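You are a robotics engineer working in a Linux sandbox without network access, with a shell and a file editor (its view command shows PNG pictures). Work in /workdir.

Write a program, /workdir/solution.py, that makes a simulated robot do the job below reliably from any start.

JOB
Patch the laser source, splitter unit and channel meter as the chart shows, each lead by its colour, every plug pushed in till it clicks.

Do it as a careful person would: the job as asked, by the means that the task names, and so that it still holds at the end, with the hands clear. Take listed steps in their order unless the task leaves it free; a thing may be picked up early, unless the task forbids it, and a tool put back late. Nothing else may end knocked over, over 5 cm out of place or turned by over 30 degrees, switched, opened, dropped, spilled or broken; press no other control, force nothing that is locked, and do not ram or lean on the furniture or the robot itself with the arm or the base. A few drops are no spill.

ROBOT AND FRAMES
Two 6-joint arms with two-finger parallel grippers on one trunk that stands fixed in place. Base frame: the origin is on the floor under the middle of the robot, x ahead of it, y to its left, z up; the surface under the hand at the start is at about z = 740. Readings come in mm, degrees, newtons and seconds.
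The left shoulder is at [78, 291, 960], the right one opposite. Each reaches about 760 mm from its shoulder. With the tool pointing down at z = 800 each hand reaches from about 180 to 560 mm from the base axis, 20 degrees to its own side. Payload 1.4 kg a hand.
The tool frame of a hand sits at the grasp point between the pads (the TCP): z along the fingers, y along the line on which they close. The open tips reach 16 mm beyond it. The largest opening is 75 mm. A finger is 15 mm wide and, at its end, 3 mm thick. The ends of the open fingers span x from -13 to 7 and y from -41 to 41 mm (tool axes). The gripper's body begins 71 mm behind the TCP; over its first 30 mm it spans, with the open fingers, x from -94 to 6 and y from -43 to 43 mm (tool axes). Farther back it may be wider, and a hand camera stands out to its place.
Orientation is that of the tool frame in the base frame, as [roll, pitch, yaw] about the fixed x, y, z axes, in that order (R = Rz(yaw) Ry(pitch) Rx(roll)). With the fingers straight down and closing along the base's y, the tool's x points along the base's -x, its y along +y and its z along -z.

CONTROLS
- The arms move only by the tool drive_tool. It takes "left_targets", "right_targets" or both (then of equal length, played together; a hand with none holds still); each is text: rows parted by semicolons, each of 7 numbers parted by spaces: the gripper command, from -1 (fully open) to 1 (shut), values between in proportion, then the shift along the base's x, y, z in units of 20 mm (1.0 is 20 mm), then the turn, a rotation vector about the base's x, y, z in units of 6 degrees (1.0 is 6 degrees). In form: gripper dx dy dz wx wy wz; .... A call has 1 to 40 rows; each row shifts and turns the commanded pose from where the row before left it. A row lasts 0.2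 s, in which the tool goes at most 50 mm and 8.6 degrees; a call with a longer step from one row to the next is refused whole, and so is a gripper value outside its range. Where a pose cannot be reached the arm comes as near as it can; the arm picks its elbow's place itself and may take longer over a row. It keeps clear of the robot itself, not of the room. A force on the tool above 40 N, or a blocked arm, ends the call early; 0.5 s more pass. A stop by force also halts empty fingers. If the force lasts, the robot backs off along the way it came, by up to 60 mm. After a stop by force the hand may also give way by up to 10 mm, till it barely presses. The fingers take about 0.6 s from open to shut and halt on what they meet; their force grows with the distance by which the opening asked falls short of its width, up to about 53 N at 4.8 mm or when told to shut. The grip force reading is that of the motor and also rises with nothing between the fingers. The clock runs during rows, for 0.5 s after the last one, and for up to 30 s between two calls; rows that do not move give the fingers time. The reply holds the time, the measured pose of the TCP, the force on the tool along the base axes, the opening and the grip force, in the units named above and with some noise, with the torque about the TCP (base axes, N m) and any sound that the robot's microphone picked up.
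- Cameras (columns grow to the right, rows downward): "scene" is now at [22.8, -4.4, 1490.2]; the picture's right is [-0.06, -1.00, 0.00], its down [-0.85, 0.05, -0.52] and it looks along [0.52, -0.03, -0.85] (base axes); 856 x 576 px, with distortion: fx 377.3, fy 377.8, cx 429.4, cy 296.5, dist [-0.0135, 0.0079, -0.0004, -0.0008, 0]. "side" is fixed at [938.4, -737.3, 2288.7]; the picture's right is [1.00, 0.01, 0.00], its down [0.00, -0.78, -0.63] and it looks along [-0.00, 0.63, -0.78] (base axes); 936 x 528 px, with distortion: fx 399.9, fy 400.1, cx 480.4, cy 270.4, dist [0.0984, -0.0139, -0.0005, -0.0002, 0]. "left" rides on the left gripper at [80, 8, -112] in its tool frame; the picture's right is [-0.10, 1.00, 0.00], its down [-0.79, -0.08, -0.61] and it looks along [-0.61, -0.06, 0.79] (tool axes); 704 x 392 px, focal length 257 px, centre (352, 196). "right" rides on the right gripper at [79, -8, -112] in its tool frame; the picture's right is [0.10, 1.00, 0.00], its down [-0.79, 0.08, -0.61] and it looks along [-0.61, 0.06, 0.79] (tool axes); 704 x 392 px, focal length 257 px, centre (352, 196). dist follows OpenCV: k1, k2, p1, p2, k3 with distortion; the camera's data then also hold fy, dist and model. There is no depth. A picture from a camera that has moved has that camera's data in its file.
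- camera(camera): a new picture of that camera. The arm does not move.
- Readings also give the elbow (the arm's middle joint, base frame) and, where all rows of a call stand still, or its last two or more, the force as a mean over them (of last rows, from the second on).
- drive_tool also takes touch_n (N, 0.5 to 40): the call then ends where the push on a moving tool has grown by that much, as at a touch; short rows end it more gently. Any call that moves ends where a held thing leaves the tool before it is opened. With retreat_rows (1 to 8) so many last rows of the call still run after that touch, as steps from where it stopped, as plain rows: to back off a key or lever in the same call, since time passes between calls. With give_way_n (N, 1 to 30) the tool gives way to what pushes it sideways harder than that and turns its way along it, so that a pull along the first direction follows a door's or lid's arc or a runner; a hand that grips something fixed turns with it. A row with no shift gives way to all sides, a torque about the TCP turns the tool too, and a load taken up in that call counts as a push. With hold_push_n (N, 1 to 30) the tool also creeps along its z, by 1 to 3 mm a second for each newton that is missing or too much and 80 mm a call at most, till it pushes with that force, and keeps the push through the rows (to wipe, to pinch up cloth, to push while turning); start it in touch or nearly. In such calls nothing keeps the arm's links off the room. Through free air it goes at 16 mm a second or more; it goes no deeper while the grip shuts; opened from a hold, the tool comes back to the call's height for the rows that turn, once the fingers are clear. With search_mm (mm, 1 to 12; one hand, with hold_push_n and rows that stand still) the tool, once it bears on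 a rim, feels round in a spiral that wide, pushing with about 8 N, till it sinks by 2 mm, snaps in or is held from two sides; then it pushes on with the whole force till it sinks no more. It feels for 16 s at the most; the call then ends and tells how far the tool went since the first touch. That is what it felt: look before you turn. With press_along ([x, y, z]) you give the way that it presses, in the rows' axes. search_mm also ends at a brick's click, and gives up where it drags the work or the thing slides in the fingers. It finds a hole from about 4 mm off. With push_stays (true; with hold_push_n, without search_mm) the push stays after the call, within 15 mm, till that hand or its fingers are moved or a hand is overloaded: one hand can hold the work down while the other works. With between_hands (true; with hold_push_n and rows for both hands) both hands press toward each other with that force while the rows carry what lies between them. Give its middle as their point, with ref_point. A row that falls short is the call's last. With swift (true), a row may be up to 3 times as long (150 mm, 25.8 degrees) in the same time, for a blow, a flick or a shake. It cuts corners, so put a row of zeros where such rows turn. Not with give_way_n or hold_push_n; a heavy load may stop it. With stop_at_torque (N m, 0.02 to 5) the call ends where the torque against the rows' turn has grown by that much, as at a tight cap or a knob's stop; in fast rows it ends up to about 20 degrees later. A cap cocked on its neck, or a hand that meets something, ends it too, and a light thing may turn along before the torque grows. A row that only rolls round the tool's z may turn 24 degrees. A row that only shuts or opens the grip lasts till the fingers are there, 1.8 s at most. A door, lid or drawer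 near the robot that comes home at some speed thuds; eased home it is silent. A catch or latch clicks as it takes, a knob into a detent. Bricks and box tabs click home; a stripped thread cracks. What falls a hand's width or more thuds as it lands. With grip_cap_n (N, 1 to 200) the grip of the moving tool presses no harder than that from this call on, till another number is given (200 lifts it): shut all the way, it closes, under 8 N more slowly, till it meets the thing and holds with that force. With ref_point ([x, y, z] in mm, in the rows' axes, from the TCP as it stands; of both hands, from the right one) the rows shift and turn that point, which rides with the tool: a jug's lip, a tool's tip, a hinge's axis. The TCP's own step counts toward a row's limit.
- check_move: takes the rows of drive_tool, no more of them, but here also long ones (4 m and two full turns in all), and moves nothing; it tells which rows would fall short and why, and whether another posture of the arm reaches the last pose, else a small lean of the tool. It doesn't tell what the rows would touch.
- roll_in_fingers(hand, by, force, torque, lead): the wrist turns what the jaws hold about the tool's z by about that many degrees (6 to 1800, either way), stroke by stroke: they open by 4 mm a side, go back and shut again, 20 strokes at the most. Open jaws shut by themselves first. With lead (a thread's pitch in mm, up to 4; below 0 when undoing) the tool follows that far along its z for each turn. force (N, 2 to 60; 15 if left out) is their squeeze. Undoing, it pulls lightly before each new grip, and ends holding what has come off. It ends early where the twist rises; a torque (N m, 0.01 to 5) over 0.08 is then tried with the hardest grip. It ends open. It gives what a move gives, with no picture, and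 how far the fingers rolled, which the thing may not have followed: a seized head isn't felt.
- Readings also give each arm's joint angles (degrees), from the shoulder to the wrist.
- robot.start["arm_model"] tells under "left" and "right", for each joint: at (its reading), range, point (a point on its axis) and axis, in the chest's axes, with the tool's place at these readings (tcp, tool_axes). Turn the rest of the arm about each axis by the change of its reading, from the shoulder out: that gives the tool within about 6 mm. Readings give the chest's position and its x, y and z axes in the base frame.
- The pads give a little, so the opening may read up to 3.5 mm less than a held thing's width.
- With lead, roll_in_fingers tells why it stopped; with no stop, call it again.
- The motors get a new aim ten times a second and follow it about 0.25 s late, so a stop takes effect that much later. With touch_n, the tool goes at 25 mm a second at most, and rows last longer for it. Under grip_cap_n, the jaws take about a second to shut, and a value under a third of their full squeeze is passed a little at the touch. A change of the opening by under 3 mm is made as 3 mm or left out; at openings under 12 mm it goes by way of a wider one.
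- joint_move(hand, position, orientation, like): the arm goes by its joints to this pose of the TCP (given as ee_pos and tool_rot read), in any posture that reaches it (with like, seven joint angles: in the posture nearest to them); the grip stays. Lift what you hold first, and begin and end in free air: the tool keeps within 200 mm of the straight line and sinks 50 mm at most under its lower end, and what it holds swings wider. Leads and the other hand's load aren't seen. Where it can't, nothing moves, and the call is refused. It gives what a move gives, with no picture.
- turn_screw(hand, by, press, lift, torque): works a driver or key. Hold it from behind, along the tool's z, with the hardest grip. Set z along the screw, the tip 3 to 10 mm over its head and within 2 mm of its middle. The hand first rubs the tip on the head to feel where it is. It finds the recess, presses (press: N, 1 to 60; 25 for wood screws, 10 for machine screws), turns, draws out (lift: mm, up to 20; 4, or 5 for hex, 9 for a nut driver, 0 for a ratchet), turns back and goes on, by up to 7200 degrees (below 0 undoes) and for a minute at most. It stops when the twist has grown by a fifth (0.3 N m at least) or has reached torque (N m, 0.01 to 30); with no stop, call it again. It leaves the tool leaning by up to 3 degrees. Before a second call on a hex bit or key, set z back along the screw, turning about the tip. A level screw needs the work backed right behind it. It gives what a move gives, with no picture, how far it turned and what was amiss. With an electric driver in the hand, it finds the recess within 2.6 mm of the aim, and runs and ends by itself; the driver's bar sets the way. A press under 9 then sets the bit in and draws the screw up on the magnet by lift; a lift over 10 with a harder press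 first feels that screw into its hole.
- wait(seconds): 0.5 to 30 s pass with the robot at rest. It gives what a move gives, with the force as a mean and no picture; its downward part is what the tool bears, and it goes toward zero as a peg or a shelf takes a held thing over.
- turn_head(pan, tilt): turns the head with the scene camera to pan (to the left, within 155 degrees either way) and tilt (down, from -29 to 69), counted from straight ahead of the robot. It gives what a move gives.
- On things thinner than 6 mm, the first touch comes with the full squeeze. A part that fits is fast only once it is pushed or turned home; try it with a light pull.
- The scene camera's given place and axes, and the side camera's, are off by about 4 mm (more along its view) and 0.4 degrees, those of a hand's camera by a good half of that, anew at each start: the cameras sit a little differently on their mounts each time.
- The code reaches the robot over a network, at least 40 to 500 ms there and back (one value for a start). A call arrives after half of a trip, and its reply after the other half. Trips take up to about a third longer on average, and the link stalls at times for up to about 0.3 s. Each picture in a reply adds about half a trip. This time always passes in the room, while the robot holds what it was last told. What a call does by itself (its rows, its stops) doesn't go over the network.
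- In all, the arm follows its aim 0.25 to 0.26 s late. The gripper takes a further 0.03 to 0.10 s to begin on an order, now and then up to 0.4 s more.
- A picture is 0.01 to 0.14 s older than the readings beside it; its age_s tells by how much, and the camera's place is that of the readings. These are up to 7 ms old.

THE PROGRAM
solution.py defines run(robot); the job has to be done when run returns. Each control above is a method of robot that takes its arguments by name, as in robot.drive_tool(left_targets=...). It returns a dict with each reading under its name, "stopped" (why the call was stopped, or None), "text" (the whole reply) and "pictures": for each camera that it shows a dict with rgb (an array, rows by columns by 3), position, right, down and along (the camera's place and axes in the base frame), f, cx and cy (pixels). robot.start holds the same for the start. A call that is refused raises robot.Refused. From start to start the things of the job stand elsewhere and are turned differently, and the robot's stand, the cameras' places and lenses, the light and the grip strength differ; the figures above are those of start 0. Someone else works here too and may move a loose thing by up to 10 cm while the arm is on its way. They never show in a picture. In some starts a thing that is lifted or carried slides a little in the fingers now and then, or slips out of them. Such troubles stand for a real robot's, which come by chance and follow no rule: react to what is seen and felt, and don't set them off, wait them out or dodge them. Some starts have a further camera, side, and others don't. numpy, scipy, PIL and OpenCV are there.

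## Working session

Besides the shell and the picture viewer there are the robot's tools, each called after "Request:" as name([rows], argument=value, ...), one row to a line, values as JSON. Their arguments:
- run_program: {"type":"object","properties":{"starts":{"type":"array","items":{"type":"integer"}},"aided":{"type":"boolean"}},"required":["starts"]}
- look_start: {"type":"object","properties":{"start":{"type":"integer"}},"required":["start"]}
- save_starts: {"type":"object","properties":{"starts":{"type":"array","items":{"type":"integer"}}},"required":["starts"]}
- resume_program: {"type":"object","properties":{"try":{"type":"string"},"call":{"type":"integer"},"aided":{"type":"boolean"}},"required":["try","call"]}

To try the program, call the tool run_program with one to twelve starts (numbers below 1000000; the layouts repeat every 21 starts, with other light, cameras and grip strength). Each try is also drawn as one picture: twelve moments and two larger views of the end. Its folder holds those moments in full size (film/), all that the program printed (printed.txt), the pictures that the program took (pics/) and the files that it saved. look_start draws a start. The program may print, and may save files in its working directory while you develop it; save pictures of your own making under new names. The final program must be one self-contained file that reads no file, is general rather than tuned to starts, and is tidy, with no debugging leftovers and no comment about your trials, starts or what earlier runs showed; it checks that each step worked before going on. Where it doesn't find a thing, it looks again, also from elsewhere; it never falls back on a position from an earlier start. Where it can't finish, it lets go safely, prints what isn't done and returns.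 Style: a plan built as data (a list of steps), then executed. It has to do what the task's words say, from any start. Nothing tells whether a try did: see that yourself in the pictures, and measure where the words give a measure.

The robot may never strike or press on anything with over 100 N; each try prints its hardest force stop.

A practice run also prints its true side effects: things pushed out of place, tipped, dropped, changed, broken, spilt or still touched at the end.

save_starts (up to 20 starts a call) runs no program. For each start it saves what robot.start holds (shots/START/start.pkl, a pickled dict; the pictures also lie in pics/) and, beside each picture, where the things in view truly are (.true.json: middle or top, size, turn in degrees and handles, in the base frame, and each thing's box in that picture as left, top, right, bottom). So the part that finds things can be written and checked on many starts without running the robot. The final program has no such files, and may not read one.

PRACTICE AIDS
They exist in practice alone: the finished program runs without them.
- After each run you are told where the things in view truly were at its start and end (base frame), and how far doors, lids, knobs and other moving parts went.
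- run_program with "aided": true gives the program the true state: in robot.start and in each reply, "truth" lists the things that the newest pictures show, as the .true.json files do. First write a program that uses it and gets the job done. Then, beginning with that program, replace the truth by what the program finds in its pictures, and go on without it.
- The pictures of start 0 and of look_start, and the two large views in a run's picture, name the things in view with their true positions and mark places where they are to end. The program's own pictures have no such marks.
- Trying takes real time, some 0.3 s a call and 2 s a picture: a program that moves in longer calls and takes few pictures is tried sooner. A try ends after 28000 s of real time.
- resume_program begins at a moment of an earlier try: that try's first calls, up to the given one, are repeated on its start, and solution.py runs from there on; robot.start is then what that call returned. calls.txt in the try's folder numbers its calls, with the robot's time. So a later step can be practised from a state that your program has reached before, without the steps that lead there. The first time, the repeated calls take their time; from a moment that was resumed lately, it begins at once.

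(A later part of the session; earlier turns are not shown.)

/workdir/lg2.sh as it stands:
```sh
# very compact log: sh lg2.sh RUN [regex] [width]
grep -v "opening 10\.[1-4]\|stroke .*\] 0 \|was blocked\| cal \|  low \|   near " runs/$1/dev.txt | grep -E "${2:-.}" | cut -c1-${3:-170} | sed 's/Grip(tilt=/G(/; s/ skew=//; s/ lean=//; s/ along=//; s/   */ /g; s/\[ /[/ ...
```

```bash
cd /workdir
cp -r src src_bak3; sh lg2.sh 044_start10 "fetch|TROUBLE|move to|opening|offer|tak|plan|tow|pressed" 150 | sed -E 's/(-?[0-9]+)\.[0-9]{2}([] ])/\1\2/g' | head -130
```

```text
[36 p 17 47] plan 
[43 p 20 58] plan 2(2,227) 1(-16,65) D(-21,-180)
[45 p 21 64] fetch orange 2 [3 227 5] 81 left G(3,0,-24,-41.0) 6.8 T(454 275 745 y81 t90 z740-750)
[57 p 23 77] opening 5.0
[57 p 23 77] move to [-71 243 4.9] 80 -24.0
[68 p 24 91] fetch orange 2 [-73 243.3 4] 87 left G(35,0,0,-22.5) 0.1 T(380 290 745 y87 t90 z740-750)
[70 p 25 97] fetch blue 1 [-41 62 4] 101 left G(20,180,0,-22.5) 13.9 T(421 113 745 y101 t90 z740-750)
[74 p 26 110] fetch green D [-23 -177 4] -86 right G(3,180,-10,-22.5) 3.1 T(432 -78 745 y-86 t90 z740-750
[85 p 28 123] opening 10.5
[85 p 28 123] move to [-70 -163 4.9] -41 10.0
[97 p 29 143] fetch green D [-69 -168 4.5] -52 right G(35,0,0,-22.5) 0.1 T(369 -73 745 y-52 t90 z740-750)
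[97 p 29 143] plan 
[97 p 29 143] plan 1(-42,67) 3(-72,321) OUT(-147,128) IN(-191,-265) A(-73,-255) D(-70,-169) 2(-74,243) 4(-217,99) C(26,-390) B(-138,-406)
[101 p 30 155] fetch blue 1 [-41 61 4] 101 left G(20,180,0,-22.5) 10.1 T(421 113 745 y101 t90 z740-750)
[112 p 32 168] move to [-61 47 4.9] 82 -0.0
[124 p 33 190] fetch blue 1 [-62 48 4] 83 right G(20,0,0,-41.0) 6.6 T(390 96 745 y83 t90 z740-750)
[133 p 35 201] opening 5.9
[134 p 35 203] move to [-71 19 4.9] 82 0.0
[146 p 36 218] fetch blue 1 [-71 20 5] 84 right G(35,0,0,-22.5) 0.3 T(382 69 745 y85 t90 z740-750)
[181 p 44 272] pressed 1 True [8 0 -0.6] T(438 113 782 y0 t90 z777-787)
[187 p 45 286] fetch green 3 [-60 311 4.8] 96 left G(35,0,0,-22.5) 0.1 T(397 358 745 y96 t90 z740-750)
[261 p 67 376] pressed 3 True [9 -0 -0] T(438 37 782 y0 t90 z777-787)
[266 p 68 385] fetch yellow OUT [-146 129 4] 82 left G(30,-12,0,-22.5) 1.3 T(305 178 745 y82 t90 z740-750)
[301 p 76 442] pressed OUT True [10 -0.2 -0] T(438 235 782 y0 t90 z777-787)
[312 p 80 466] fetch yellow IN [-203 -252 4] -102 left G(35,0,0,-22.5) 2.9 T(261 -148 745 y-102 t90 z740-75
[348 p 89 520] pressed IN True [10 1 -0.7] T(438 151 782 y0 t91 z776-787)
[352 p 90 529] fetch orange A [-81 -274.5 5.] -107 left G(35,0,0,-22.5) 0.1 T(386 -170 745 y-106 t90 z740-750
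[387 p100 574] pressed A True [10 0 -0] T(438 -71 781 y0 t91 z776-787)
[393 p101 589] fetch green D [-77.1 -172 4] -71 right G(20,180,0,-41.0) 16.0 T(370 -71 745 y-70 t90 z740-750
[395 p102 595] fetch green D [-77 -171.1 4] -71 right G(35,12,0,-22.5) 10.4 T(370 -71 745 y-70 t90 z740-750)
[397 p103 602] fetch green D [-77 -171 4] -71 right G(20,180,0,-41.0) 15.0 T(370 -71 745 y-70 t90 z740-750
[405 p105 615] TROUBLE D the fingers do not come down beside the green plug
[409 p106 621] fetch green D [-75 -171 4] -73 right G(35,12,0,-22.5) 12.8 T(372 -73 745 y-72 t90 z740-750)
[411 p107 627] fetch green D [-74 -173 4.3] -71 right G(3,0,31,-41.0) 15.3 T(372 -73 745 y-72 t90 z740-750)
[424 p109 641] TROUBLE D the fingers do not come down beside the green plug
[428 p110 652] fetch green D [-55 -165 4] -61 right G(5,180,0,-41.0) 27.3 T(388 -69 745 y-61 t90 z740-750)
[445 p113 671] opening 5.9
[445 p113 671] move to [-95 -265 4.9] -60 -0.0
[460 p114 695] fetch green D [-90 -263 4.6] -82 right G(5,0,0,-41.0) 4.4 T(361 -161 746 y92 t90 z740-751)
[470 p116 707] opening 8.7
[470 p116 707] TROUBLE D the grip on the green plug is 8.7 mm wide
[475 p117 719] fetch green D [-92 -261 4] -81 right G(20,180,0,-41.0) 7.4 T(360 -161 746 y-73 t90 z740-751
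[485 p119 731] opening 5.9
[486 p119 733] move to [-89 -218 4.9] -37 -0.0
[498 p120 753] fetch green D [-88 -222 4.2] -46 right G(35,0,0,-22.5) 0.1 T(348 -128 746 y-49 t90 z740-751)
[514 p123 772] opening 9.0
[514 p123 772] TROUBLE D the green plug lies on its narrow side
[519 p124 779] fetch green D [-87 -222 4] -46 right G(35,0,0,-22.5) 0.1 T(349 -127 746 y-42 t90 z740-751)
[537 p127 800] opening 9.0
[537 p127 800] move to [-98 -171.4 4.9] 28 0.0
[550 p128 826] fetch green D [-97 -176.6 4] 12 left G(3,0,0,-9.0) 3.2 T(331 -108 746 y102 t87 z739-754)
[568 p131 846] opening 9.0
[570 p131 850] offer -70 -149.0 45
[576 p133 859] taking True [-0.2 0 1.2] T(365 -70 847 y178 t88 z838-855)
[580 p134 862] taking True [-0 -0 0] T(365 -69 847 y178 t88 z838-855)
[583 p135 864] taking True [-1 0 -0] T(365 -69 847 y178 t88 z838-855)
[584 p135 866] opening 10.8
[588 p135 875] TROUBLE D the grip on the green plug is 10.8 mm wide
[588 p135 875] move to [-141 -40 4.9] 46 0.0
[600 p136 900] fetch orange 2 [-107 32 5] 76 right G(35,0,0,-22.5) 10.5 T(342 81 745 y76 t89 z740-750)
[632 p144 946] pressed 2 True [10 0 -0] T(438 75 782 y0 t90 z777-787)
[636 p145 955] fetch red 4 [-182 66 4] 139 right G(30,0,0,-22.5) 0.3 T(295 122 746 y139 t87 z739-752)
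[672 p155 1006] pressed 4 True [8 1 -0.1] T(438 -1 783 y0 t88 z777-789)
[676 p156 1016] fetch blue C [5 -355.3 4] -69 right G(20,180,0,-22.5) 0.9 T(451 -255 745 y-68 t90 z740-750)
[686 p158 1027] move to [-67 -378 4.9] -69 -0.0
[697 p159 1046] fetch blue C [-64 -379 4] -70 right G(35,0,0,-22.5) 0.1 T(381 -278 745 y-70 t90 z740-750)
[741 p170 1109] pressed C True [8 0 0] T(438 -147 782 y0 t90 z777-787)
[745 p171 1116] fetch red B [-140 -396 4] -88 right G(35,0,0,-22.5) 0.1 T(313 -294 745 y-88 t90 z740-751)
[754 p173 1127] opening 10.5
[801 p186 1192] pressed B True [9 -0 -1] T(438 -109 782 y0 t90 z777-787)
[813 p189 1214] plan 
[818 p191 1221] plan 
[818 p191 1221] plan 
[818 p191 1221] plan D(-147,-51)
[821 p192 1230] fetch green D [-142 -45 5] 55 left G(3,0,0,-9.0) 0.1 T(296 4 756 y-124 t64 z739-773)
[838 p195 1249] TROUBLE D the green plug lies on its broad side
[844 p196 1264] fetch green D [-137 -59.6 4] 86 right G(35,0,0,-22.5) 5.0 T(314 -12 751 y-136 t79 z739-762)
[852 p198 1275] opening 9.0
[852 p198 1275] TROUBLE D the green plug lies on its narrow side
[857 p199 1282] fetch green D [-133 -59 4] 80 left G(3,-12,0,-9.0) 6.2 T(318 -12 751 y-151 t78 z739-763)
[861 p200 1294] fetch green D [-133 -59 4] 82 right G(20,0,0,-14) 6.4 T(318 -12 751 y-151 t78 z739-763)
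[865 p201 1305] fetch green D [-133 -59 4] 80 right G(20,0,0,-14) 4.5 T(318 -12 751 y-151 t78 z739-763)
[875 p203 1317] opening 9.0
[875 p203 1317] move to [-145. -24 4.9] 60 0.0
[888 p204 1341] fetch green D [-144.8 -29 4] 61 left G(3,0,0,-9.0) 0.1 T(298 21 749 y151 t80 z739-759)
[898 p206 1352] opening 9.0
[900 p206 1358] offer -70 -149.0 45
[906 p208 1366] taking True [-0 -0 1.1] T(364 -67 851 y170 t85 z841-861)
[909 p209 1369] taking True [0.1 -0 1] T(364 -67 851 y170 t85 z841-861)
[912 p210 1371] taking True [-0 0 0] T(364 -67 851 y170 t85 z841-861)
[913 p210 1373] opening 11.5
[917 p210 1381] TROUBLE D the grip on the green plug is 11.5 mm wide
[917 p210 1381] move to [-141 15 4.9] 47 0.0
[929 p211 1398] fetch green D [-145 12 4] 49 left G(3,0,0,-9.0) 0.1 T(292 66 748 y119 t84 z739-756)
[939 p213 1409] opening 9.0
[941 p213 1416] offer -70 -149.0 45
[949 p215 1426] taking True [-0 -0.3 -1] T(366 -68 851 y175 t87 z842-860)
[954 p216 1430] taking True [0 -0 -1] T(366 -68 851 y175 t87 z842-860)
[957 p217 1433] taking True [0 0 0.2] T(366 -68 851 y175 t87 z842-860)
[958 p217 1434] opening 11.2
[962 p217 1443] TROUBLE D the grip on the green plug is 11.2 mm wide
[962 p217 1443] move to [-141 57 4.9] 47 0.0
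[973 p218 1460] fetch green D [-140. 55 4] 49 left G(3,0,0,-9.0) 0.2 T(297 109 750 y138 t79 z739-760)
[983 p220 1471] opening 9.0
[985 p220 1477] offer -70 -149.0 45
[993 p222 1487] taking True [1 -0 0] T(366 -65 852 y168 t84 z841-862)
[997 p223 1491] taking True [-0 0 -0] T(368 -62 850 y169 t84 z839-860)
[1000 p224 1493] taking True [-0 0 -0] T(368 -63 850 y169 t84 z839-860)
[1001 p224 1495] opening 11.5
[1005 p224 1503] TROUBLE D the grip on the green plug is 11.5 mm wide
[1005 p224 1503] move to [-107 120 4.9] 22 0.0
[1016 p225 1521] fetch green D [-113.5 121 4] 41 left G(35,0,0,-22.5) 0.9 T(321 179 751 y169 t78 z739-763)
[1032 p228 1539] opening 9.3
[1032 p228 1539] move to [-144 171.2 4.9] 57 0.0
[1044 p229 1554] fetch green D [-153 164 4] 76 left G(3,0,0,-9.0) 0.1 T(295 212 748 y-115 t86 z739-758)
[1054 p231 1565] opening 9.0
[1056 p231 1572] offer -70 -149.0 45
[1063 p233 1581] taking True [-0 0 0] T(367 -67 851 y-180 t89 z843-859)
[1067 p234 1585] taking True [0 0 -0] T(367 -67 851 y-180 t89 z843-859)
[1070 p235 1587] taking True [-0 0 -0] T(367 -67 851 y-180 t89 z843-859)
[1071 p235 1589] opening 10.5
[1073 p237 1589] taken [-2 -1 -1 0 -0 -0]
[1096 p243 1625] pressed D True [10 1 0] T(438 -185 782 y-180 t91 z776-787)
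```

```bash
cd /workdir && cat > lg4.sh <<'E'
sh lg2.sh $1 "fetch|TROUBLE|move to|opening|offer|taken|plan .|tow|pressed|regrip|stuck|!|drive|find_near" 150 | sed -E 's/(-?[0-9]+)\.[0-9]{1,2}([] ])/\1\2/g; s/ t9[01] z740-75[01]?\)?//; s/pressed (.*) True .*/OK \1/; s/^\[([0-9]+) p ?([0-9]+) +[0-9]+\]/\1 p\2/' | uniq -f 2
E
sh lg4.sh 044_start13; grep -n "stopped\|blocked\|force" runs/044_start13/dev.txt | cut -c1-220 | head -20
```

```text
45 p21 plan D(-5,-186) A(-19,-301)
48 p22 fetch green D [-6 -185 4] -90 right G(3,180,-31,-41.0) 7 T(499 -88 745 y-90
61 p24 opening 4.6
61 p24 move to [-51 -164 4] -44 31.0
73 p25 fetch green D [-50 -166 4] -52 right G(35,0,0,-22.5) 0 T(439 -70 745 y-52
75 p26 fetch orange A [-18 -303 4] -88 right G(3,0,17,-22.5) 3 T(486 -199 745 y-88
86 p28 opening 10.6
86 p28 move to [-67 -294 4] -67 17.0
97 p29 fetch orange A [-67 -294 4] -73 right G(35,0,0,-22.5) 0 T(430 -194 745 y-73
97 p29 plan 3(-8,321) 2(-35,209) IN(-108,-178) 1(-126,210) OUT(-117,333) 4(-201,177) D(-50,-167) A(-68,-295) C(-134,-300) B(-186,-333)
101 p30 fetch green 3 [-2 311 4] 81 left G(30,0,0,-22.5) 0 T(497 359 745 y81
136 p39 OK 3
141 p40 fetch orange 2 [-33 204 4] 92 left G(40,-12,0,-22.5) 1 T(471 252 745 y92
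175 p48 OK 2
179 p49 fetch yellow IN [-111 -178 4] -89 left G(35,0,0,-22.5) 0 T(397 -75 745 y-89
237 p64 OK IN
241 p65 fetch blue 1 [-126 211 4] 89 left G(30,0,0,-22.5) 1 T(378 259 745 y89
277 p73 OK 1
281 p74 fetch yellow OUT [-117 324 4] 91 left G(35,0,0,-22.5) 0 T(388 372 745 y91
356 p94 pressed OUT False [-14 0 -20] T(464 236 765 y0 t85 z757-772)
364 p96 fetch red 4 [-206 178 4] 92 right G(35,0,0,-22.5) 0 T(304 225 745 y92
398 p105 OK 4
403 p106 fetch green D [-67 -176 4] -77 right G(35,12,0,-22.5) 12 T(431 -74 746 y-168
412 p108 opening 9.2
412 p108 TROUBLE D the green plug lies on its narrow side
418 p109 fetch green D [-62 -175 4] -66 left G(35,0,0,-22.5) 6 T(434 -73 746 y-1572)
428 p111 opening 9.0
428 p111 move to [-151 -179 4] -47 0.0
441 p112 fetch green D [-149 -174 4] -49 left G(35,0,0,-22.5) 10 T(338 -78 746 y-39 t89 z740-753)
457 p115 opening 9.2
457 p115 move to [-98 -132 4] -28 0.0
471 p116 fetch green D [-98 -124 3] -27 left G(3,0,0,-9.0) 0 T(382 -37 746 y63 t88 z740-753)
481 p118 opening 8.7
483 p118 offer -70 -149 45
497 p122 opening 10.6
499 p124 taken [0 -1 -0 0 0 -0]
522 p130 OK D
526 p131 fetch orange A [-78 -223 5] -48 right G(20,0,0,-41.0) 3 T(410 -129 745 y-48
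536 p133 opening 5.1
537 p133 move to [-141 -221 4] -48 0.0
548 p134 fetch orange A [-143 -225 5] -50 right G(35,0,0,-22.5) 1 T(345 -130 747 y-494)
558 p136 opening 13.1
558 p136 TROUBLE A the grip on the orange plug is 13 mm wide
563 p137 fetch orange A [-144 -225 5] -52 right G(20,180,0,-41.0) 2 T(346 -129 747 y-51
573 p139 opening 5.1
574 p139 move to [-152 -193 4] -50 -0.0
585 p140 fetch orange A [-146. -197 5] -40 right G(35,0,0,-22.5) 0 T(339 -104 747 y-395)
595 p142 opening 13.3
595 p142 TROUBLE A the grip on the orange plug is 13 mm wide
600 p143 fetch orange A [-148 -198 5] -41 right G(20,180,0,-41.0) 2 T(339 -105 747 y-39
610 p145 opening 5.5
610 p145 move to [-149 -163 4] -38 -0.0
621 p146 fetch orange A [-144 -170 4] -24 right G(35,0,0,-22.5) 1 T(335 -84 747 y-254)
631 p148 opening 9.0
631 p148 TROUBLE A the orange plug lies on its narrow side
636 p149 fetch orange A [-143 -170 4] -24 right G(35,0,0,-22.5) 1 T(336 -84 746 y-253)
646 p151 opening 9.0
647 p151 move to [-161 -150 4] -44 0.0
660 p152 fetch orange A [-155 -143 4] -27 right G(3,0,0,-9.0) 2 T(325 -55 746 y-34
670 p154 opening 8.7
672 p154 offer -70 -73 45
690 p160 taken [-2 1 0 0 0 -0]
724 p168 OK A
730 p169 fetch blue C [-133 -286 4] -88 right G(30,12,0,-22.5) 1 T(371 -184 745 y-88
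765 p177 OK C
769 p178 fetch red B [-169 -321 4] -75 right G(35,0,0,-22.5) 0 T(329 -218 746 y159
779 p180 opening 9.0
779 p180 TROUBLE B the red plug lies on its narrow side
784 p181 fetch red B [-170 -321 4] -74 right G(35,0,0,-22.5) 0 T(328 -219 746 y-1642)
801 p184 opening 9.0
801 p184 move to [-158 -104 4] -29 0.0
814 p185 fetch red B [-160 -104 4] -29 left G(35,0,0,-22.5) 1 T(320 -15 746 y-93
824 p187 opening 9.0
825 p187 drive ["row 3 (row 3: the arm would meet the robot's body; short by 8 mm and 0 degrees)"]
825 p187 TROUBLE B the left arm stopped: left hand out of reach, approached as far as the arm can
825 p187 move to [-158 -146 4] -29 0.0
838 p188 fetch red B [-162 -146 4] -30 left G(3,0,0,-9.0) 0 T(319 -57 746 y-1202)
848 p190 opening 8.7
850 p190 offer -70 -130 45
866 p196 taken [0 -1 -0 0 0 0]
937 p218 OK B
949 p221 plan OUT(3,159)
953 p222 fetch yellow OUT [2 158 4] -13 left G(35,0,0,-22.5) 0 T(482 240 745 y-13
971 p225 move to [-26 137 4] -13 0.0
983 p226 fetch yellow OUT [-24 137 4] -22 left G(35,0,0,-22.5) 0 T(456 222 745 y-22
983 p226 plan OUT(-25,137)
985 p227 fetch yellow OUT [-24 135 4] -22 left G(35,0,0,-22.5) 0 T(456 222 745 y-22
1023 p237 OK OUT
73:[ 276 p 73   440]     the left arm stopped: stopped in row 15 (left hand): the arm was blocked; the commanded pose is now the measured one
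75:[ 277 p 73   444]     the left arm stopped: stopped in row 15 (left hand): the arm was blocked; the commanded pose is now the measured one
94:[ 354 p 94   549]     the left arm stopped: stopped in row 14 (left hand): the arm was blocked; the commanded pose is now the measured one
96:[ 355 p 94   552]     the left arm stopped: stopped in row 14 (left hand): the arm was blocked; the commanded pose is now the measured one
98:[ 356 p 94   556]     the left arm stopped: stopped in row 15 (left hand): the force on the tool passed its limit at 40 N (the readings are from after the stop); the comman
209:[ 722 p168  1117]     the left arm stopped: stopped in row 13 (left hand): the force on the tool passed its limit at 40 N (the readings are from after the stop); the comman
211:[ 723 p168  1121]     the left arm stopped: stopped in row 16 (left hand): the force on the tool passed its limit at 40 N (the readings are from after the stop); the comman
213:[ 724 p168  1124]     the left arm stopped: stopped in row 13 (left hand): the force on the tool passed its limit at 40 N (the readings are from after the stop); the comman
227:[ 764 p177  1196]     the right arm stopped: stopped in row 16 (right hand): the arm was blocked; the commanded pose is now the measured one
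229:[ 765 p177  1199]     the right arm stopped: stopped in row 15 (right hand): the arm was blocked; the commanded pose is now the measured one
250:[ 825 p187  1292] TROUBLE B the left arm stopped: left hand out of reach, approached as far as the arm can
```

```bash
cd /workdir && sh lg4.sh 044_start5 | head -90; grep "enter" runs/044_start5/dev.txt | cut -c1-130 | head -50
```

```text
47 p22 plan 2(-9,134) D(-18,-203)
49 p23 fetch orange 2 [-8 136 4] 96 left G(3,0,-17,-22.5) 3 T(499 182 745 y95 t89 z740-751)
62 p25 move to [-49 131 4] 75 -17.0
73 p26 fetch orange 2 [-48 129 4] 77 left G(35,0,0,-22.5) 0 T(451 178 745 y77
77 p27 fetch green D [-18 -200 4] -92 right G(3,180,-17,-22.5) 15 T(489 -101 745 y-92 t90 z740-7
91 p29 move to [-51 -179 4] -46 17.0
102 p30 fetch green D [-49 -186 4] -53 right G(35,0,0,-22.5) 0 T(440 -90 745 y-54
102 p30 plan 1(-94,82) 2(-50,130) IN(-171,-217) 3(20,305) OUT(-119,290) 4(-217,120) A(-8,-366) D(-50,-186) C(-88,-392) B(-205,-391)
106 p31 fetch blue 1 [-82 107 4] 67 left G(35,0,0,-22.5) 0 T(413 160 745 y67
139 p39 OK 1
144 p40 fetch orange 2 [-48 129 5] 77 left G(35,0,0,-22.5) 0 T(451 178 745 y77
297 p89 TROUBLE 2 the orange plug does not find the mouth of port 2
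299 p89 move to [-57 -32 4] -20 0.0
309 p90 fetch orange 2 [-53 -30 5] -21 left G(35,0,0,-22.5) 5 T(428 54 750 y-21 t77 z739-762)
474 p142 OK 2
478 p143 fetch yellow IN [-173 -220 4] -96 left G(35,0,0,-22.5) 0 T(339 -117 745 y-96
512 p151 OK IN
517 p152 fetch green 3 [20 291 4] 84 left G(30,-12,0,-22.5) 1 T(522 338 745 y84
552 p161 OK 3
557 p162 fetch yellow OUT [-131 282 4] 87 left G(35,0,0,-22.5) 0 T(372 328 746 y60
573 p165 opening 9.0
573 p165 TROUBLE OUT the yellow plug lies on its narrow side
578 p166 fetch yellow OUT [-129 282 4] 87 left G(35,0,0,-22.5) 0 T(374 328 746 y-3
596 p169 opening 9.0
596 p169 move to [-146 -8. 4] 12 0.0
607 p170 fetch yellow OUT [-146 -6 5] 24 right G(3,0,0,-9.0) 0 T(335 58 753 y59 t74 z739-768)
616 p172 opening 8.6
618 p172 offer -70 118 45
636 p176 opening 0.0
640 p176 TROUBLE OUT the grip on the yellow plug is 0 mm wide
640 p176 move to [-141 31 4] -45 0.0
651 p177 fetch yellow OUT [-145 40 4] -24 right G(35,0,0,-22.5) 0 T(337 127 745 y156 t89 z740-751
661 p179 TROUBLE OUT the yellow plug lies on its broad side
667 p180 fetch yellow OUT [-141 46 4] -16 left G(35,0,0,-22.5) 0 T(338 129 745 y164 t89 z740-751)
724 p196 OK OUT
730 p197 fetch red 4 [-219 119 4] 92 right G(35,0,0,-22.5) 0 T(289 167 745 y91
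767 p205 OK 4
771 p206 fetch orange A [-9 -340 5.] -86 right G(20,180,0,-22.5) 0 T(495 -239 745 y-86
781 p208 opening 9.8
781 p208 move to [-62 -351 4] -86 -0.0
793 p209 fetch orange A [-68 -354 4] -99 right G(25,0,0,-22.5) 0 T(442 -253 745 y-99
829 p218 OK A
834 p219 fetch green D [-57 -191 4] -73 right G(3,180,-17,-41.0) 8 T(440 -91 745 y-72
836 p220 fetch green D [-59 -187 4] -73 right G(20,160,0,-14) 3 T(440 -91 745 y-72
846 p222 move to [-68 -267 4] -72 -0.0
857 p223 fetch green D [-70 -266 4] -79 right G(35,0,0,-22.5) 0 T(430 -166 745 y-79
866 p225 opening 9.8
908 p236 OK D
912 p237 fetch blue C [-87 -375 4] -82 right G(35,0,0,-22.5) 0 T(414 -274 745 y-82
922 p239 opening 9.8
967 p252 OK C
971 p253 fetch red B [-205 -380 4] -90 right G(30,0,0,-22.5) 0 T(300 -279 745 y-90
1004 p261 OK B
[ 134 p 39   210]   enter 0.2 [0.44 0.13 0.1 ] [2.9  0.15 0.05] T(482 113 782 y0 t90 z777-787)
[ 172 p 48   275]   enter 0.2 [-3.09  0.69 -2.37] [-3.09  0.7  -2.39] T(477 76 777 y0 t89 z772-783)
[ 191 p 54   296]   enter 0.2 [-1.62  0.32 -1.23] [-1.62  0.29 -1.27] T(477 75 779 y0 t89 z774-784)
[ 212 p 61   318]   enter 0.2 [-1.67 -0.82 -0.65] [-1.66 -0.81 -0.65] T(477 74 780 y0 t89 z774-785)
[ 233 p 68   340]   enter 0.2 [-1.64 -0.43 -0.99] [-1.64 -0.43 -1.01] T(478 74 779 y0 t89 z774-785)
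[ 254 p 75   362]   enter 0.2 [-1.67 -0.05 -1.04] [-1.67 -0.05 -1.02] T(478 75 779 y0 t89 z774-784)
[ 274 p 82   384]   enter 0.2 [-1.7   0.78 -1.49] [-1.69  0.76 -1.5 ] T(478 76 779 y0 t89 z773-784)
[ 295 p 89   406]   enter 0.2 [-1.71 -0.71 -0.55] [-1.7  -0.72 -0.55] T(477 74 780 y0 t89 z774-785)
[ 343 p100   468]   enter 0.2 [-0.92 -0.29 -1.83] [-0.88 -0.31 -1.86] T(478 75 780 y0 t87 z773-786)
[ 364 p107   490]   enter 0.2 [-0.96 -0.29 -0.98] [-0.99 -0.28 -0.95] T(478 75 780 y0 t88 z774-787)
[ 385 p114   512]   enter 0.2 [-1.08  0.87 -1.43] [-1.04  0.87 -1.45] T(478 76 780 y0 t87 z774-787)
[ 407 p121   535]   enter 0.2 [-1.36 -1.13 -0.93] [-1.34 -1.13 -0.93] T(477 74 780 y0 t87 z774-787)
[ 428 p128   557]   enter 0.2 [-1.18 -0.18 -0.88] [-1.22 -0.18 -0.86] T(478 75 780 y0 t88 z774-786)
[ 449 p135   580]   enter 0.2 [-1.2   0.24 -0.88] [-1.22  0.24 -0.88] T(478 75 780 y0 t87 z774-787)
[ 470 p142   601]   enter 1.9 [1.29 0.22 2.15] [4.32 0.26 2.06] T(483 75 783 y0 t88 z777-789)
[ 507 p151   662]   enter 0.2 [ 0.4   0.43 -0.29] [ 3.28  0.39 -0.33] T(482 151 782 y0 t91 z776-787)
[ 548 p161   731]   enter 0.2 [0.3  0.21 0.14] [2.99 0.24 0.07] T(482 37 782 y0 t90 z777-787)
[ 698 p189   963]   enter 0.2 [-3.63  0.56 -3.33] [-3.5   0.49 -3.46] T(478 235 779 y-180 t88 z773-785)
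[ 719 p196   987]   enter 0.2 [0.24 0.88 0.18] [2.59 0.89 0.18] T(482 235 782 y-180 t90 z777-787)
[ 762 p205  1061]   enter 0.2 [ 0.86 -0.06 -0.58] [ 3.48 -0.07 -0.56] T(482 -1 782 y0 t90 z777-787)
[ 825 p218  1163]   enter 0.2 [ 1.37 -0.02 -0.15] [ 4.09 -0.01 -0.12] T(483 -71 782 y0 t91 z776-787)
[ 886 p231  1264]   enter 0.2 [-4.43 -0.55 -2.83] [-4.1  -0.49 -2.93] T(477 -185 778 y0 t89 z772-783)
[ 902 p236  1282]   enter 0.2 [ 0.29 -0.23  1.06] [ 1.78 -0.19  1.05] T(481 -185 782 y0 t91 z776-787)
[ 941 p245  1351]   enter 0.2 [-2.41 -0.29 -3.07] [-2.47 -0.33 -3.05] T(477 -147 778 y0 t89 z773-784)
[ 962 p252  1373]   enter 0.2 [-2.37  0.35  0.44] [ 2.14 -0.29  1.2 ] T(482 -147 782 y0 t90 z777-787)
[1001 p261  1440]   enter 0.2 [ 1.61 -0.29 -0.61] [ 5.1  -0.33 -0.64] T(483 -109 782 y0 t91 z776-787)
```

```bash
cd /workdir && sed -n 76,102p runs/044_start13/dev.txt | cut -c1-170; echo; grep -n "" runs/044_start5/dev.txt | sed -n 36,66p | cut -c1-150; grep -h "stroke" runs/044_start13/dev.txt | cut -c1-100 | tail -32
```

```text
[ 277 p 73   444]   stroke 31 [11.41  2.57  0.58] 1 T(488 113 782 y0 t90 z777-787)
[ 277 p 73   444]   pressed 1 True [11.41  2.57  0.58] T(488 113 782 y0 t90 z777-787)
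[ 281 p 74   453]  fetch yellow OUT [-117.35  324.56    4.9 ] 91 left Grip(tilt=35, skew=0, lean=0, along=-22.5) 0.1 T(388 372 745 y91 t90 z740-750)
[ 284 p 75   457]   low 0.99 [-116.84  321.76    6.24]
[ 290 p 76   463]   touch share 0.98 miss [-1.33 -0.04 -0.29] [-117.12  322.85    5.59] False T(388 372 745 y91 t90 z740-750)
[ 291 p 76   466]   opening 10.1
[ 293 p 77   468]   hold 0.82 [-0.4  -0.06  0.07] 10.1 T(384 372 769 y90 t90 z764-774)
[ 299 p 78   478]   hold 0.84 [-0.12  0.44 -1.94] 10.1 T(467 235 780 y0 t91 z775-786)
[ 304 p 80   482]    near [-4.13 -0.64 -0.14]
[ 311 p 82   491]   enter 0.2 [-3.45 -0.38 -2.96] [-3.32 -0.44 -3.02] T(477 234 779 y-1 t89 z773-784)
[ 316 p 83   497]   hold 0.84 [-0.23  0.6  -3.59] 10.1 T(468 237 782 y0 t91 z777-788)
[ 321 p 85   502]    near [-5.54 -0.66  0.82]
[ 328 p 87   510]   enter 0.2 [-1.11 -1.53  0.39] [-1.37 -1.37  0.33] T(478 234 782 y-1 t90 z777-787)
[ 334 p 88   518]   hold 0.82 [-0.3   0.57 -3.33] 10.1 T(466 236 782 y0 t90 z776-787)
[ 343 p 92   526]    near [-4.06 -1.28 -0.38]
[ 350 p 94   534]   enter 0.2 [-1.63 -0.83 -0.45] [-0.54 -1.13 -0.75] T(478 234 781 y-1 t90 z776-786)
[ 352 p 94   541]   stroke 12 [-0.81  0.44 -4.26] 0 T(477 235 779 y0 t89 z773-785)
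[ 353 p 94   545]   stroke 17 [-0.71  0.78 -4.64] 0 T(477 235 779 y0 t89 z773-784)
[ 354 p 94   549]     the left arm stopped: stopped in row 14 (left hand): the arm was blocked; the commanded pose is now the measured one
[ 354 p 94   549]   stroke 22 [-11.31   1.11  -9.87] 0 T(467 236 775 y0 t86 z768-782)
[ 355 p 94   552]     the left arm stopped: stopped in row 14 (left hand): the arm was blocked; the commanded pose is now the measured one
[ 355 p 94   552]   stroke 27 [-12.78   0.79 -14.52] 0 T(466 235 770 y0 t86 z763-778)
[ 356 p 94   556]     the left arm stopped: stopped in row 15 (left hand): the force on the tool passed its limit at 40 N (the readings are from after the stop); the comm
[ 356 p 94   556]   stroke 32 [-14.49   0.59 -20.11] 0 T(464 236 765 y0 t85 z757-772)
[ 356 p 94   556]   pressed OUT False [-14.49   0.59 -20.11] T(464 236 765 y0 t85 z757-772)
[ 360 p 95   562]   depth OUT 0.29 [ 3.18  0.74 -0.2 ] True T(482 240 745 y-13 t90 z740-750)
[ 364 p 96   573]  fetch red 4 [-206.74  178.8     4.91] 92 right Grip(tilt=35, skew=0, lean=0, along=-22.5) 0.1 T(304 225 745 y92 t90 z740-750)

36:[ 153 p 42   250]   touch share 0.61 miss [-0.12 -0.79  0.16] [-49.04 127.8    4.83] True T(451 178 745 y77 t90 z740-750)
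37:[ 154 p 42   252]   opening 10.1
38:[ 156 p 43   254]   hold 0.92 [-0.14 -1.97  0.89] 9.8 T(449 179 766 y77 t90 z761-771)
39:[ 160 p 44   262]   hold 0.76 [-0.24 -1.28 -1.89] 9.8 T(467 74 781 y1 t90 z776-786)
40:[ 165 p 46   266]    near [-4.72 -0.55 -0.04]
41:[ 172 p 48   275]   enter 0.2 [-3.09  0.69 -2.37] [-3.09  0.7  -2.39] T(477 76 777 y0 t89 z772-783)
42:[ 177 p 49   281]   hold 0.85 [-0.36 -1.22 -2.41] 9.8 T(467 76 779 y0 t90 z774-784)
43:[ 184 p 52   287]    near [-5.02 -0.22  0.88]
44:[ 191 p 54   296]   enter 0.2 [-1.62  0.32 -1.23] [-1.62  0.29 -1.27] T(477 75 779 y0 t89 z774-784)
45:[ 196 p 55   302]   hold 0.81 [-0.41 -1.41 -2.29] 9.8 T(466 77 778 y0 t90 z773-783)
46:[ 205 p 59   310]    near [-3.98 -0.05  0.76]
47:[ 212 p 61   318]   enter 0.2 [-1.67 -0.82 -0.65] [-1.66 -0.81 -0.65] T(477 74 780 y0 t89 z774-785)
48:[ 217 p 62   324]   hold 0.84 [-0.38 -1.39 -2.76] 9.8 T(466 76 778 y0 t90 z773-784)
49:[ 226 p 66   332]    near [-3.71 -0.07  1.56]
50:[ 233 p 68   340]   enter 0.2 [-1.64 -0.43 -0.99] [-1.64 -0.43 -1.01] T(478 74 779 y0 t89 z774-785)
51:[ 238 p 69   346]   hold 0.85 [-0.44 -1.21 -2.2 ] 9.8 T(467 76 780 y0 t90 z775-785)
52:[ 247 p 73   354]    near [-4.36 -0.16  0.3 ]
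53:[ 254 p 75   362]   enter 0.2 [-1.67 -0.05 -1.04] [-1.67 -0.05 -1.02] T(478 75 779 y0 t89 z774-784)
54:[ 258 p 76   368]   hold 0.79 [-0.46 -1.32 -2.16] 9.8 T(467 75 779 y0 t90 z773-784)
55:[ 267 p 80   376]    near [-3.82 -0.37  0.33]
56:[ 274 p 82   384]   enter 0.2 [-1.7   0.78 -1.49] [-1.69  0.76 -1.5 ] T(478 76 779 y0 t89 z773-784)
57:[ 279 p 83   390]   hold 0.79 [-0.46 -1.39 -2.5 ] 9.8 T(466 77 778 y0 t90 z773-783)
58:[ 288 p 87   398]    near [-3.28 -0.53  0.26]
59:[ 295 p 89   406]   enter 0.2 [-1.71 -0.71 -0.55] [-1.7  -0.72 -0.55] T(477 74 780 y0 t89 z774-785)
60:[ 297 p 89   411] TROUBLE 2 the orange plug does not find the mouth of port 2
61:[ 299 p 89   414]   move to [-57.1  -32.21   4.9 ] -20.17 0.0
62:[ 304 p 89   421]   laid T(428 52 746 y-19 t91 z741-752)
63:[ 309 p 90   429]  fetch orange 2 [-53.26 -30.41   5.13] -21 left Grip(tilt=35, skew=0, lean=0, along=-22.5) 5.1 T(428 54 750 y-21 t77 z739-762)
64:[ 312 p 91   433]   low 0.9 [-54.87 -29.98   4.98]
65:[ 317 p 92   439]   touch share 0.9 miss [-2.9   0.2  -0.04] [-53.18 -31.33   4.05] True T(428 54 750 y-21 t77 z739-762)
66:[ 318 p 92   441]   opening 10.3
[ 274 p 73   432]   stroke 17 [ 5.94  2.06 -0.39] 0 T(483 113 782 y-1 t90 z777-787)
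[ 275 p 73   437]   stroke 22 [ 6.49  1.62 -0.44] 0 T(484 113 782 y-1 t90 z777-787)
[ 276 p 73   440]   stroke 27 [10.78  2.33 -0.17] 1 T(488 113 782 y0 t90 z777-787)
[ 277 p 73   444]   stroke 31 [11.41  2.57  0.58] 1 T(488 113 782 y0 t90 z777-787)
[ 352 p 94   541]   stroke 12 [-0.81  0.44 -4.26] 0 T(477 235 779 y0 t89 z773-785)
[ 353 p 94   545]   stroke 17 [-0.71  0.78 -4.64] 0 T(477 235 779 y0 t89 z773-784)
[ 354 p 94   549]   stroke 22 [-11.31   1.11  -9.87] 0 T(467 236 775 y0 t86 z768-782)
[ 355 p 94   552]   stroke 27 [-12.78   0.79 -14.52] 0 T(466 235 770 y0 t86 z763-778)
[ 356 p 94   556]   stroke 32 [-14.49   0.59 -20.11] 0 T(464 236 765 y0 t85 z757-772)
[ 395 p105   617]   stroke 12 [ 6.27  0.01 -0.02] 0 T(484 -1 782 y0 t90 z777-787)
[ 396 p105   621]   stroke 17 [6.76 0.12 0.16] 0 T(485 -1 782 y0 t90 z777-787)
[ 397 p105   626]   stroke 22 [9.01 1.56 0.23] 1 T(488 -1 782 y0 t91 z776-787)
[ 398 p105   631]   stroke 26 [9.93 0.47 0.52] 1 T(488 -1 782 y0 t90 z777-787)
[ 521 p130   815]   stroke 12 [10.23 -0.11 -0.12] 1 T(488 -185 782 y-180 t90 z777-787)
[ 522 p130   819]   stroke 16 [10.45  0.27  0.61] 1 T(488 -185 782 y-180 t90 z777-787)
[ 719 p168  1105]   stroke 12 [8.03 0.79 0.48] 0 T(485 -70 782 y179 t90 z776-787)
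[ 720 p168  1109]   stroke 17 [8.02 0.78 0.35] 0 T(485 -70 782 y179 t90 z776-787)
[ 721 p168  1114]   stroke 22 [9.12 0.51 1.09] 0 T(485 -70 782 y179 t91 z776-787)
[ 722 p168  1117]   stroke 27 [9.72 0.79 0.08] 0 T(486 -71 782 y179 t89 z777-788)
[ 723 p168  1121]   stroke 32 [11.94  1.31  0.24] 1 T(488 -71 783 y-180 t88 z777-789)
[ 724 p168  1124]   stroke 36 [11.93  1.2   0.26] 1 T(488 -71 783 y-180 t88 z777-789)
[ 761 p177  1182]   stroke 12 [ 4.91 -0.14 -0.25] 0 T(483 -147 782 y0 t90 z777-787)
[ 762 p177  1186]   stroke 17 [ 5.58 -0.06 -0.1 ] 0 T(484 -147 782 y1 t90 z777-787)
[ 763 p177  1192]   stroke 22 [6.19 0.09 0.04] 0 T(485 -147 782 y0 t90 z777-787)
[ 764 p177  1196]   stroke 27 [ 9.67 -0.31  0.41] 1 T(488 -147 782 y0 t90 z777-787)
[ 765 p177  1199]   stroke 31 [ 9.93 -0.33  0.49] 1 T(488 -147 782 y0 t90 z777-787)
[ 935 p218  1428]   stroke 12 [ 5.77 -1.01  0.63] 0 T(484 -109 782 y-180 t90 z777-787)
[ 936 p218  1432]   stroke 17 [ 9.46 -0.49  0.64] 1 T(488 -109 782 y-180 t91 z776-787)
[ 937 p218  1437]   stroke 21 [ 9.68 -0.71  0.48] 1 T(488 -109 782 y-180 t91 z776-787)
[1021 p237  1559]   stroke 12 [5.17 1.16 0.49] 0 T(486 235 782 y-1 t90 z777-787)
[1022 p237  1563]   stroke 17 [7.73 1.06 0.49] 1 T(488 235 782 y-1 t90 z777-787)
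[1023 p237  1569]   stroke 21 [8.03 1.16 0.87] 1 T(488 235 782 y0 t90 z777-787)
```

```bash
cd /workdir && ls && wc -l src/*.py
```

```text
__pycache__
build.sh
core.py
dev.py
devlog.py
devrun.py
devtail.txt
ed.py
errfit.py
ex
exp_common.py
final.sh
lab.py
lg.sh
lg2.sh
lg3.sh
lg4.sh
meas.py
mont.py
off.py
org_raw.pkl
ortho.py
pics
runs
sfm.py
sfm2.py
shots
solution.py
src
src_bak1
src_bak2
src_bak3
start0
t_ba.py
t_bent.py
t_cal.py
t_depth.py
t_dims.py
t_ext.py
t_f2.py
t_fing.py
t_fs.py
t_give.py
t_hand.py
t_hold.py
t_hue.py
t_ih.py
t_j.py
t_lay.py
t_lean.py
t_meet.py
t_org.py
t_plan.py
t_pnp.py
t_pnp2.py
t_pnp3.py
t_reach.py
t_reach2.py
t_reach3.py
t_replay.py
t_roll.py
t_side.py
t_top.py
t_v.py
t_wall.py
t_z.py
v
  212 src/a_geometry.py
  273 src/b_panel.py
  189 src/bb_plug.py
  260 src/c_hand.py
  166 src/d_bench.py
  142 src/e_grip.py
  278 src/f_work.py
  487 src/g_job.py
 2007 total
```

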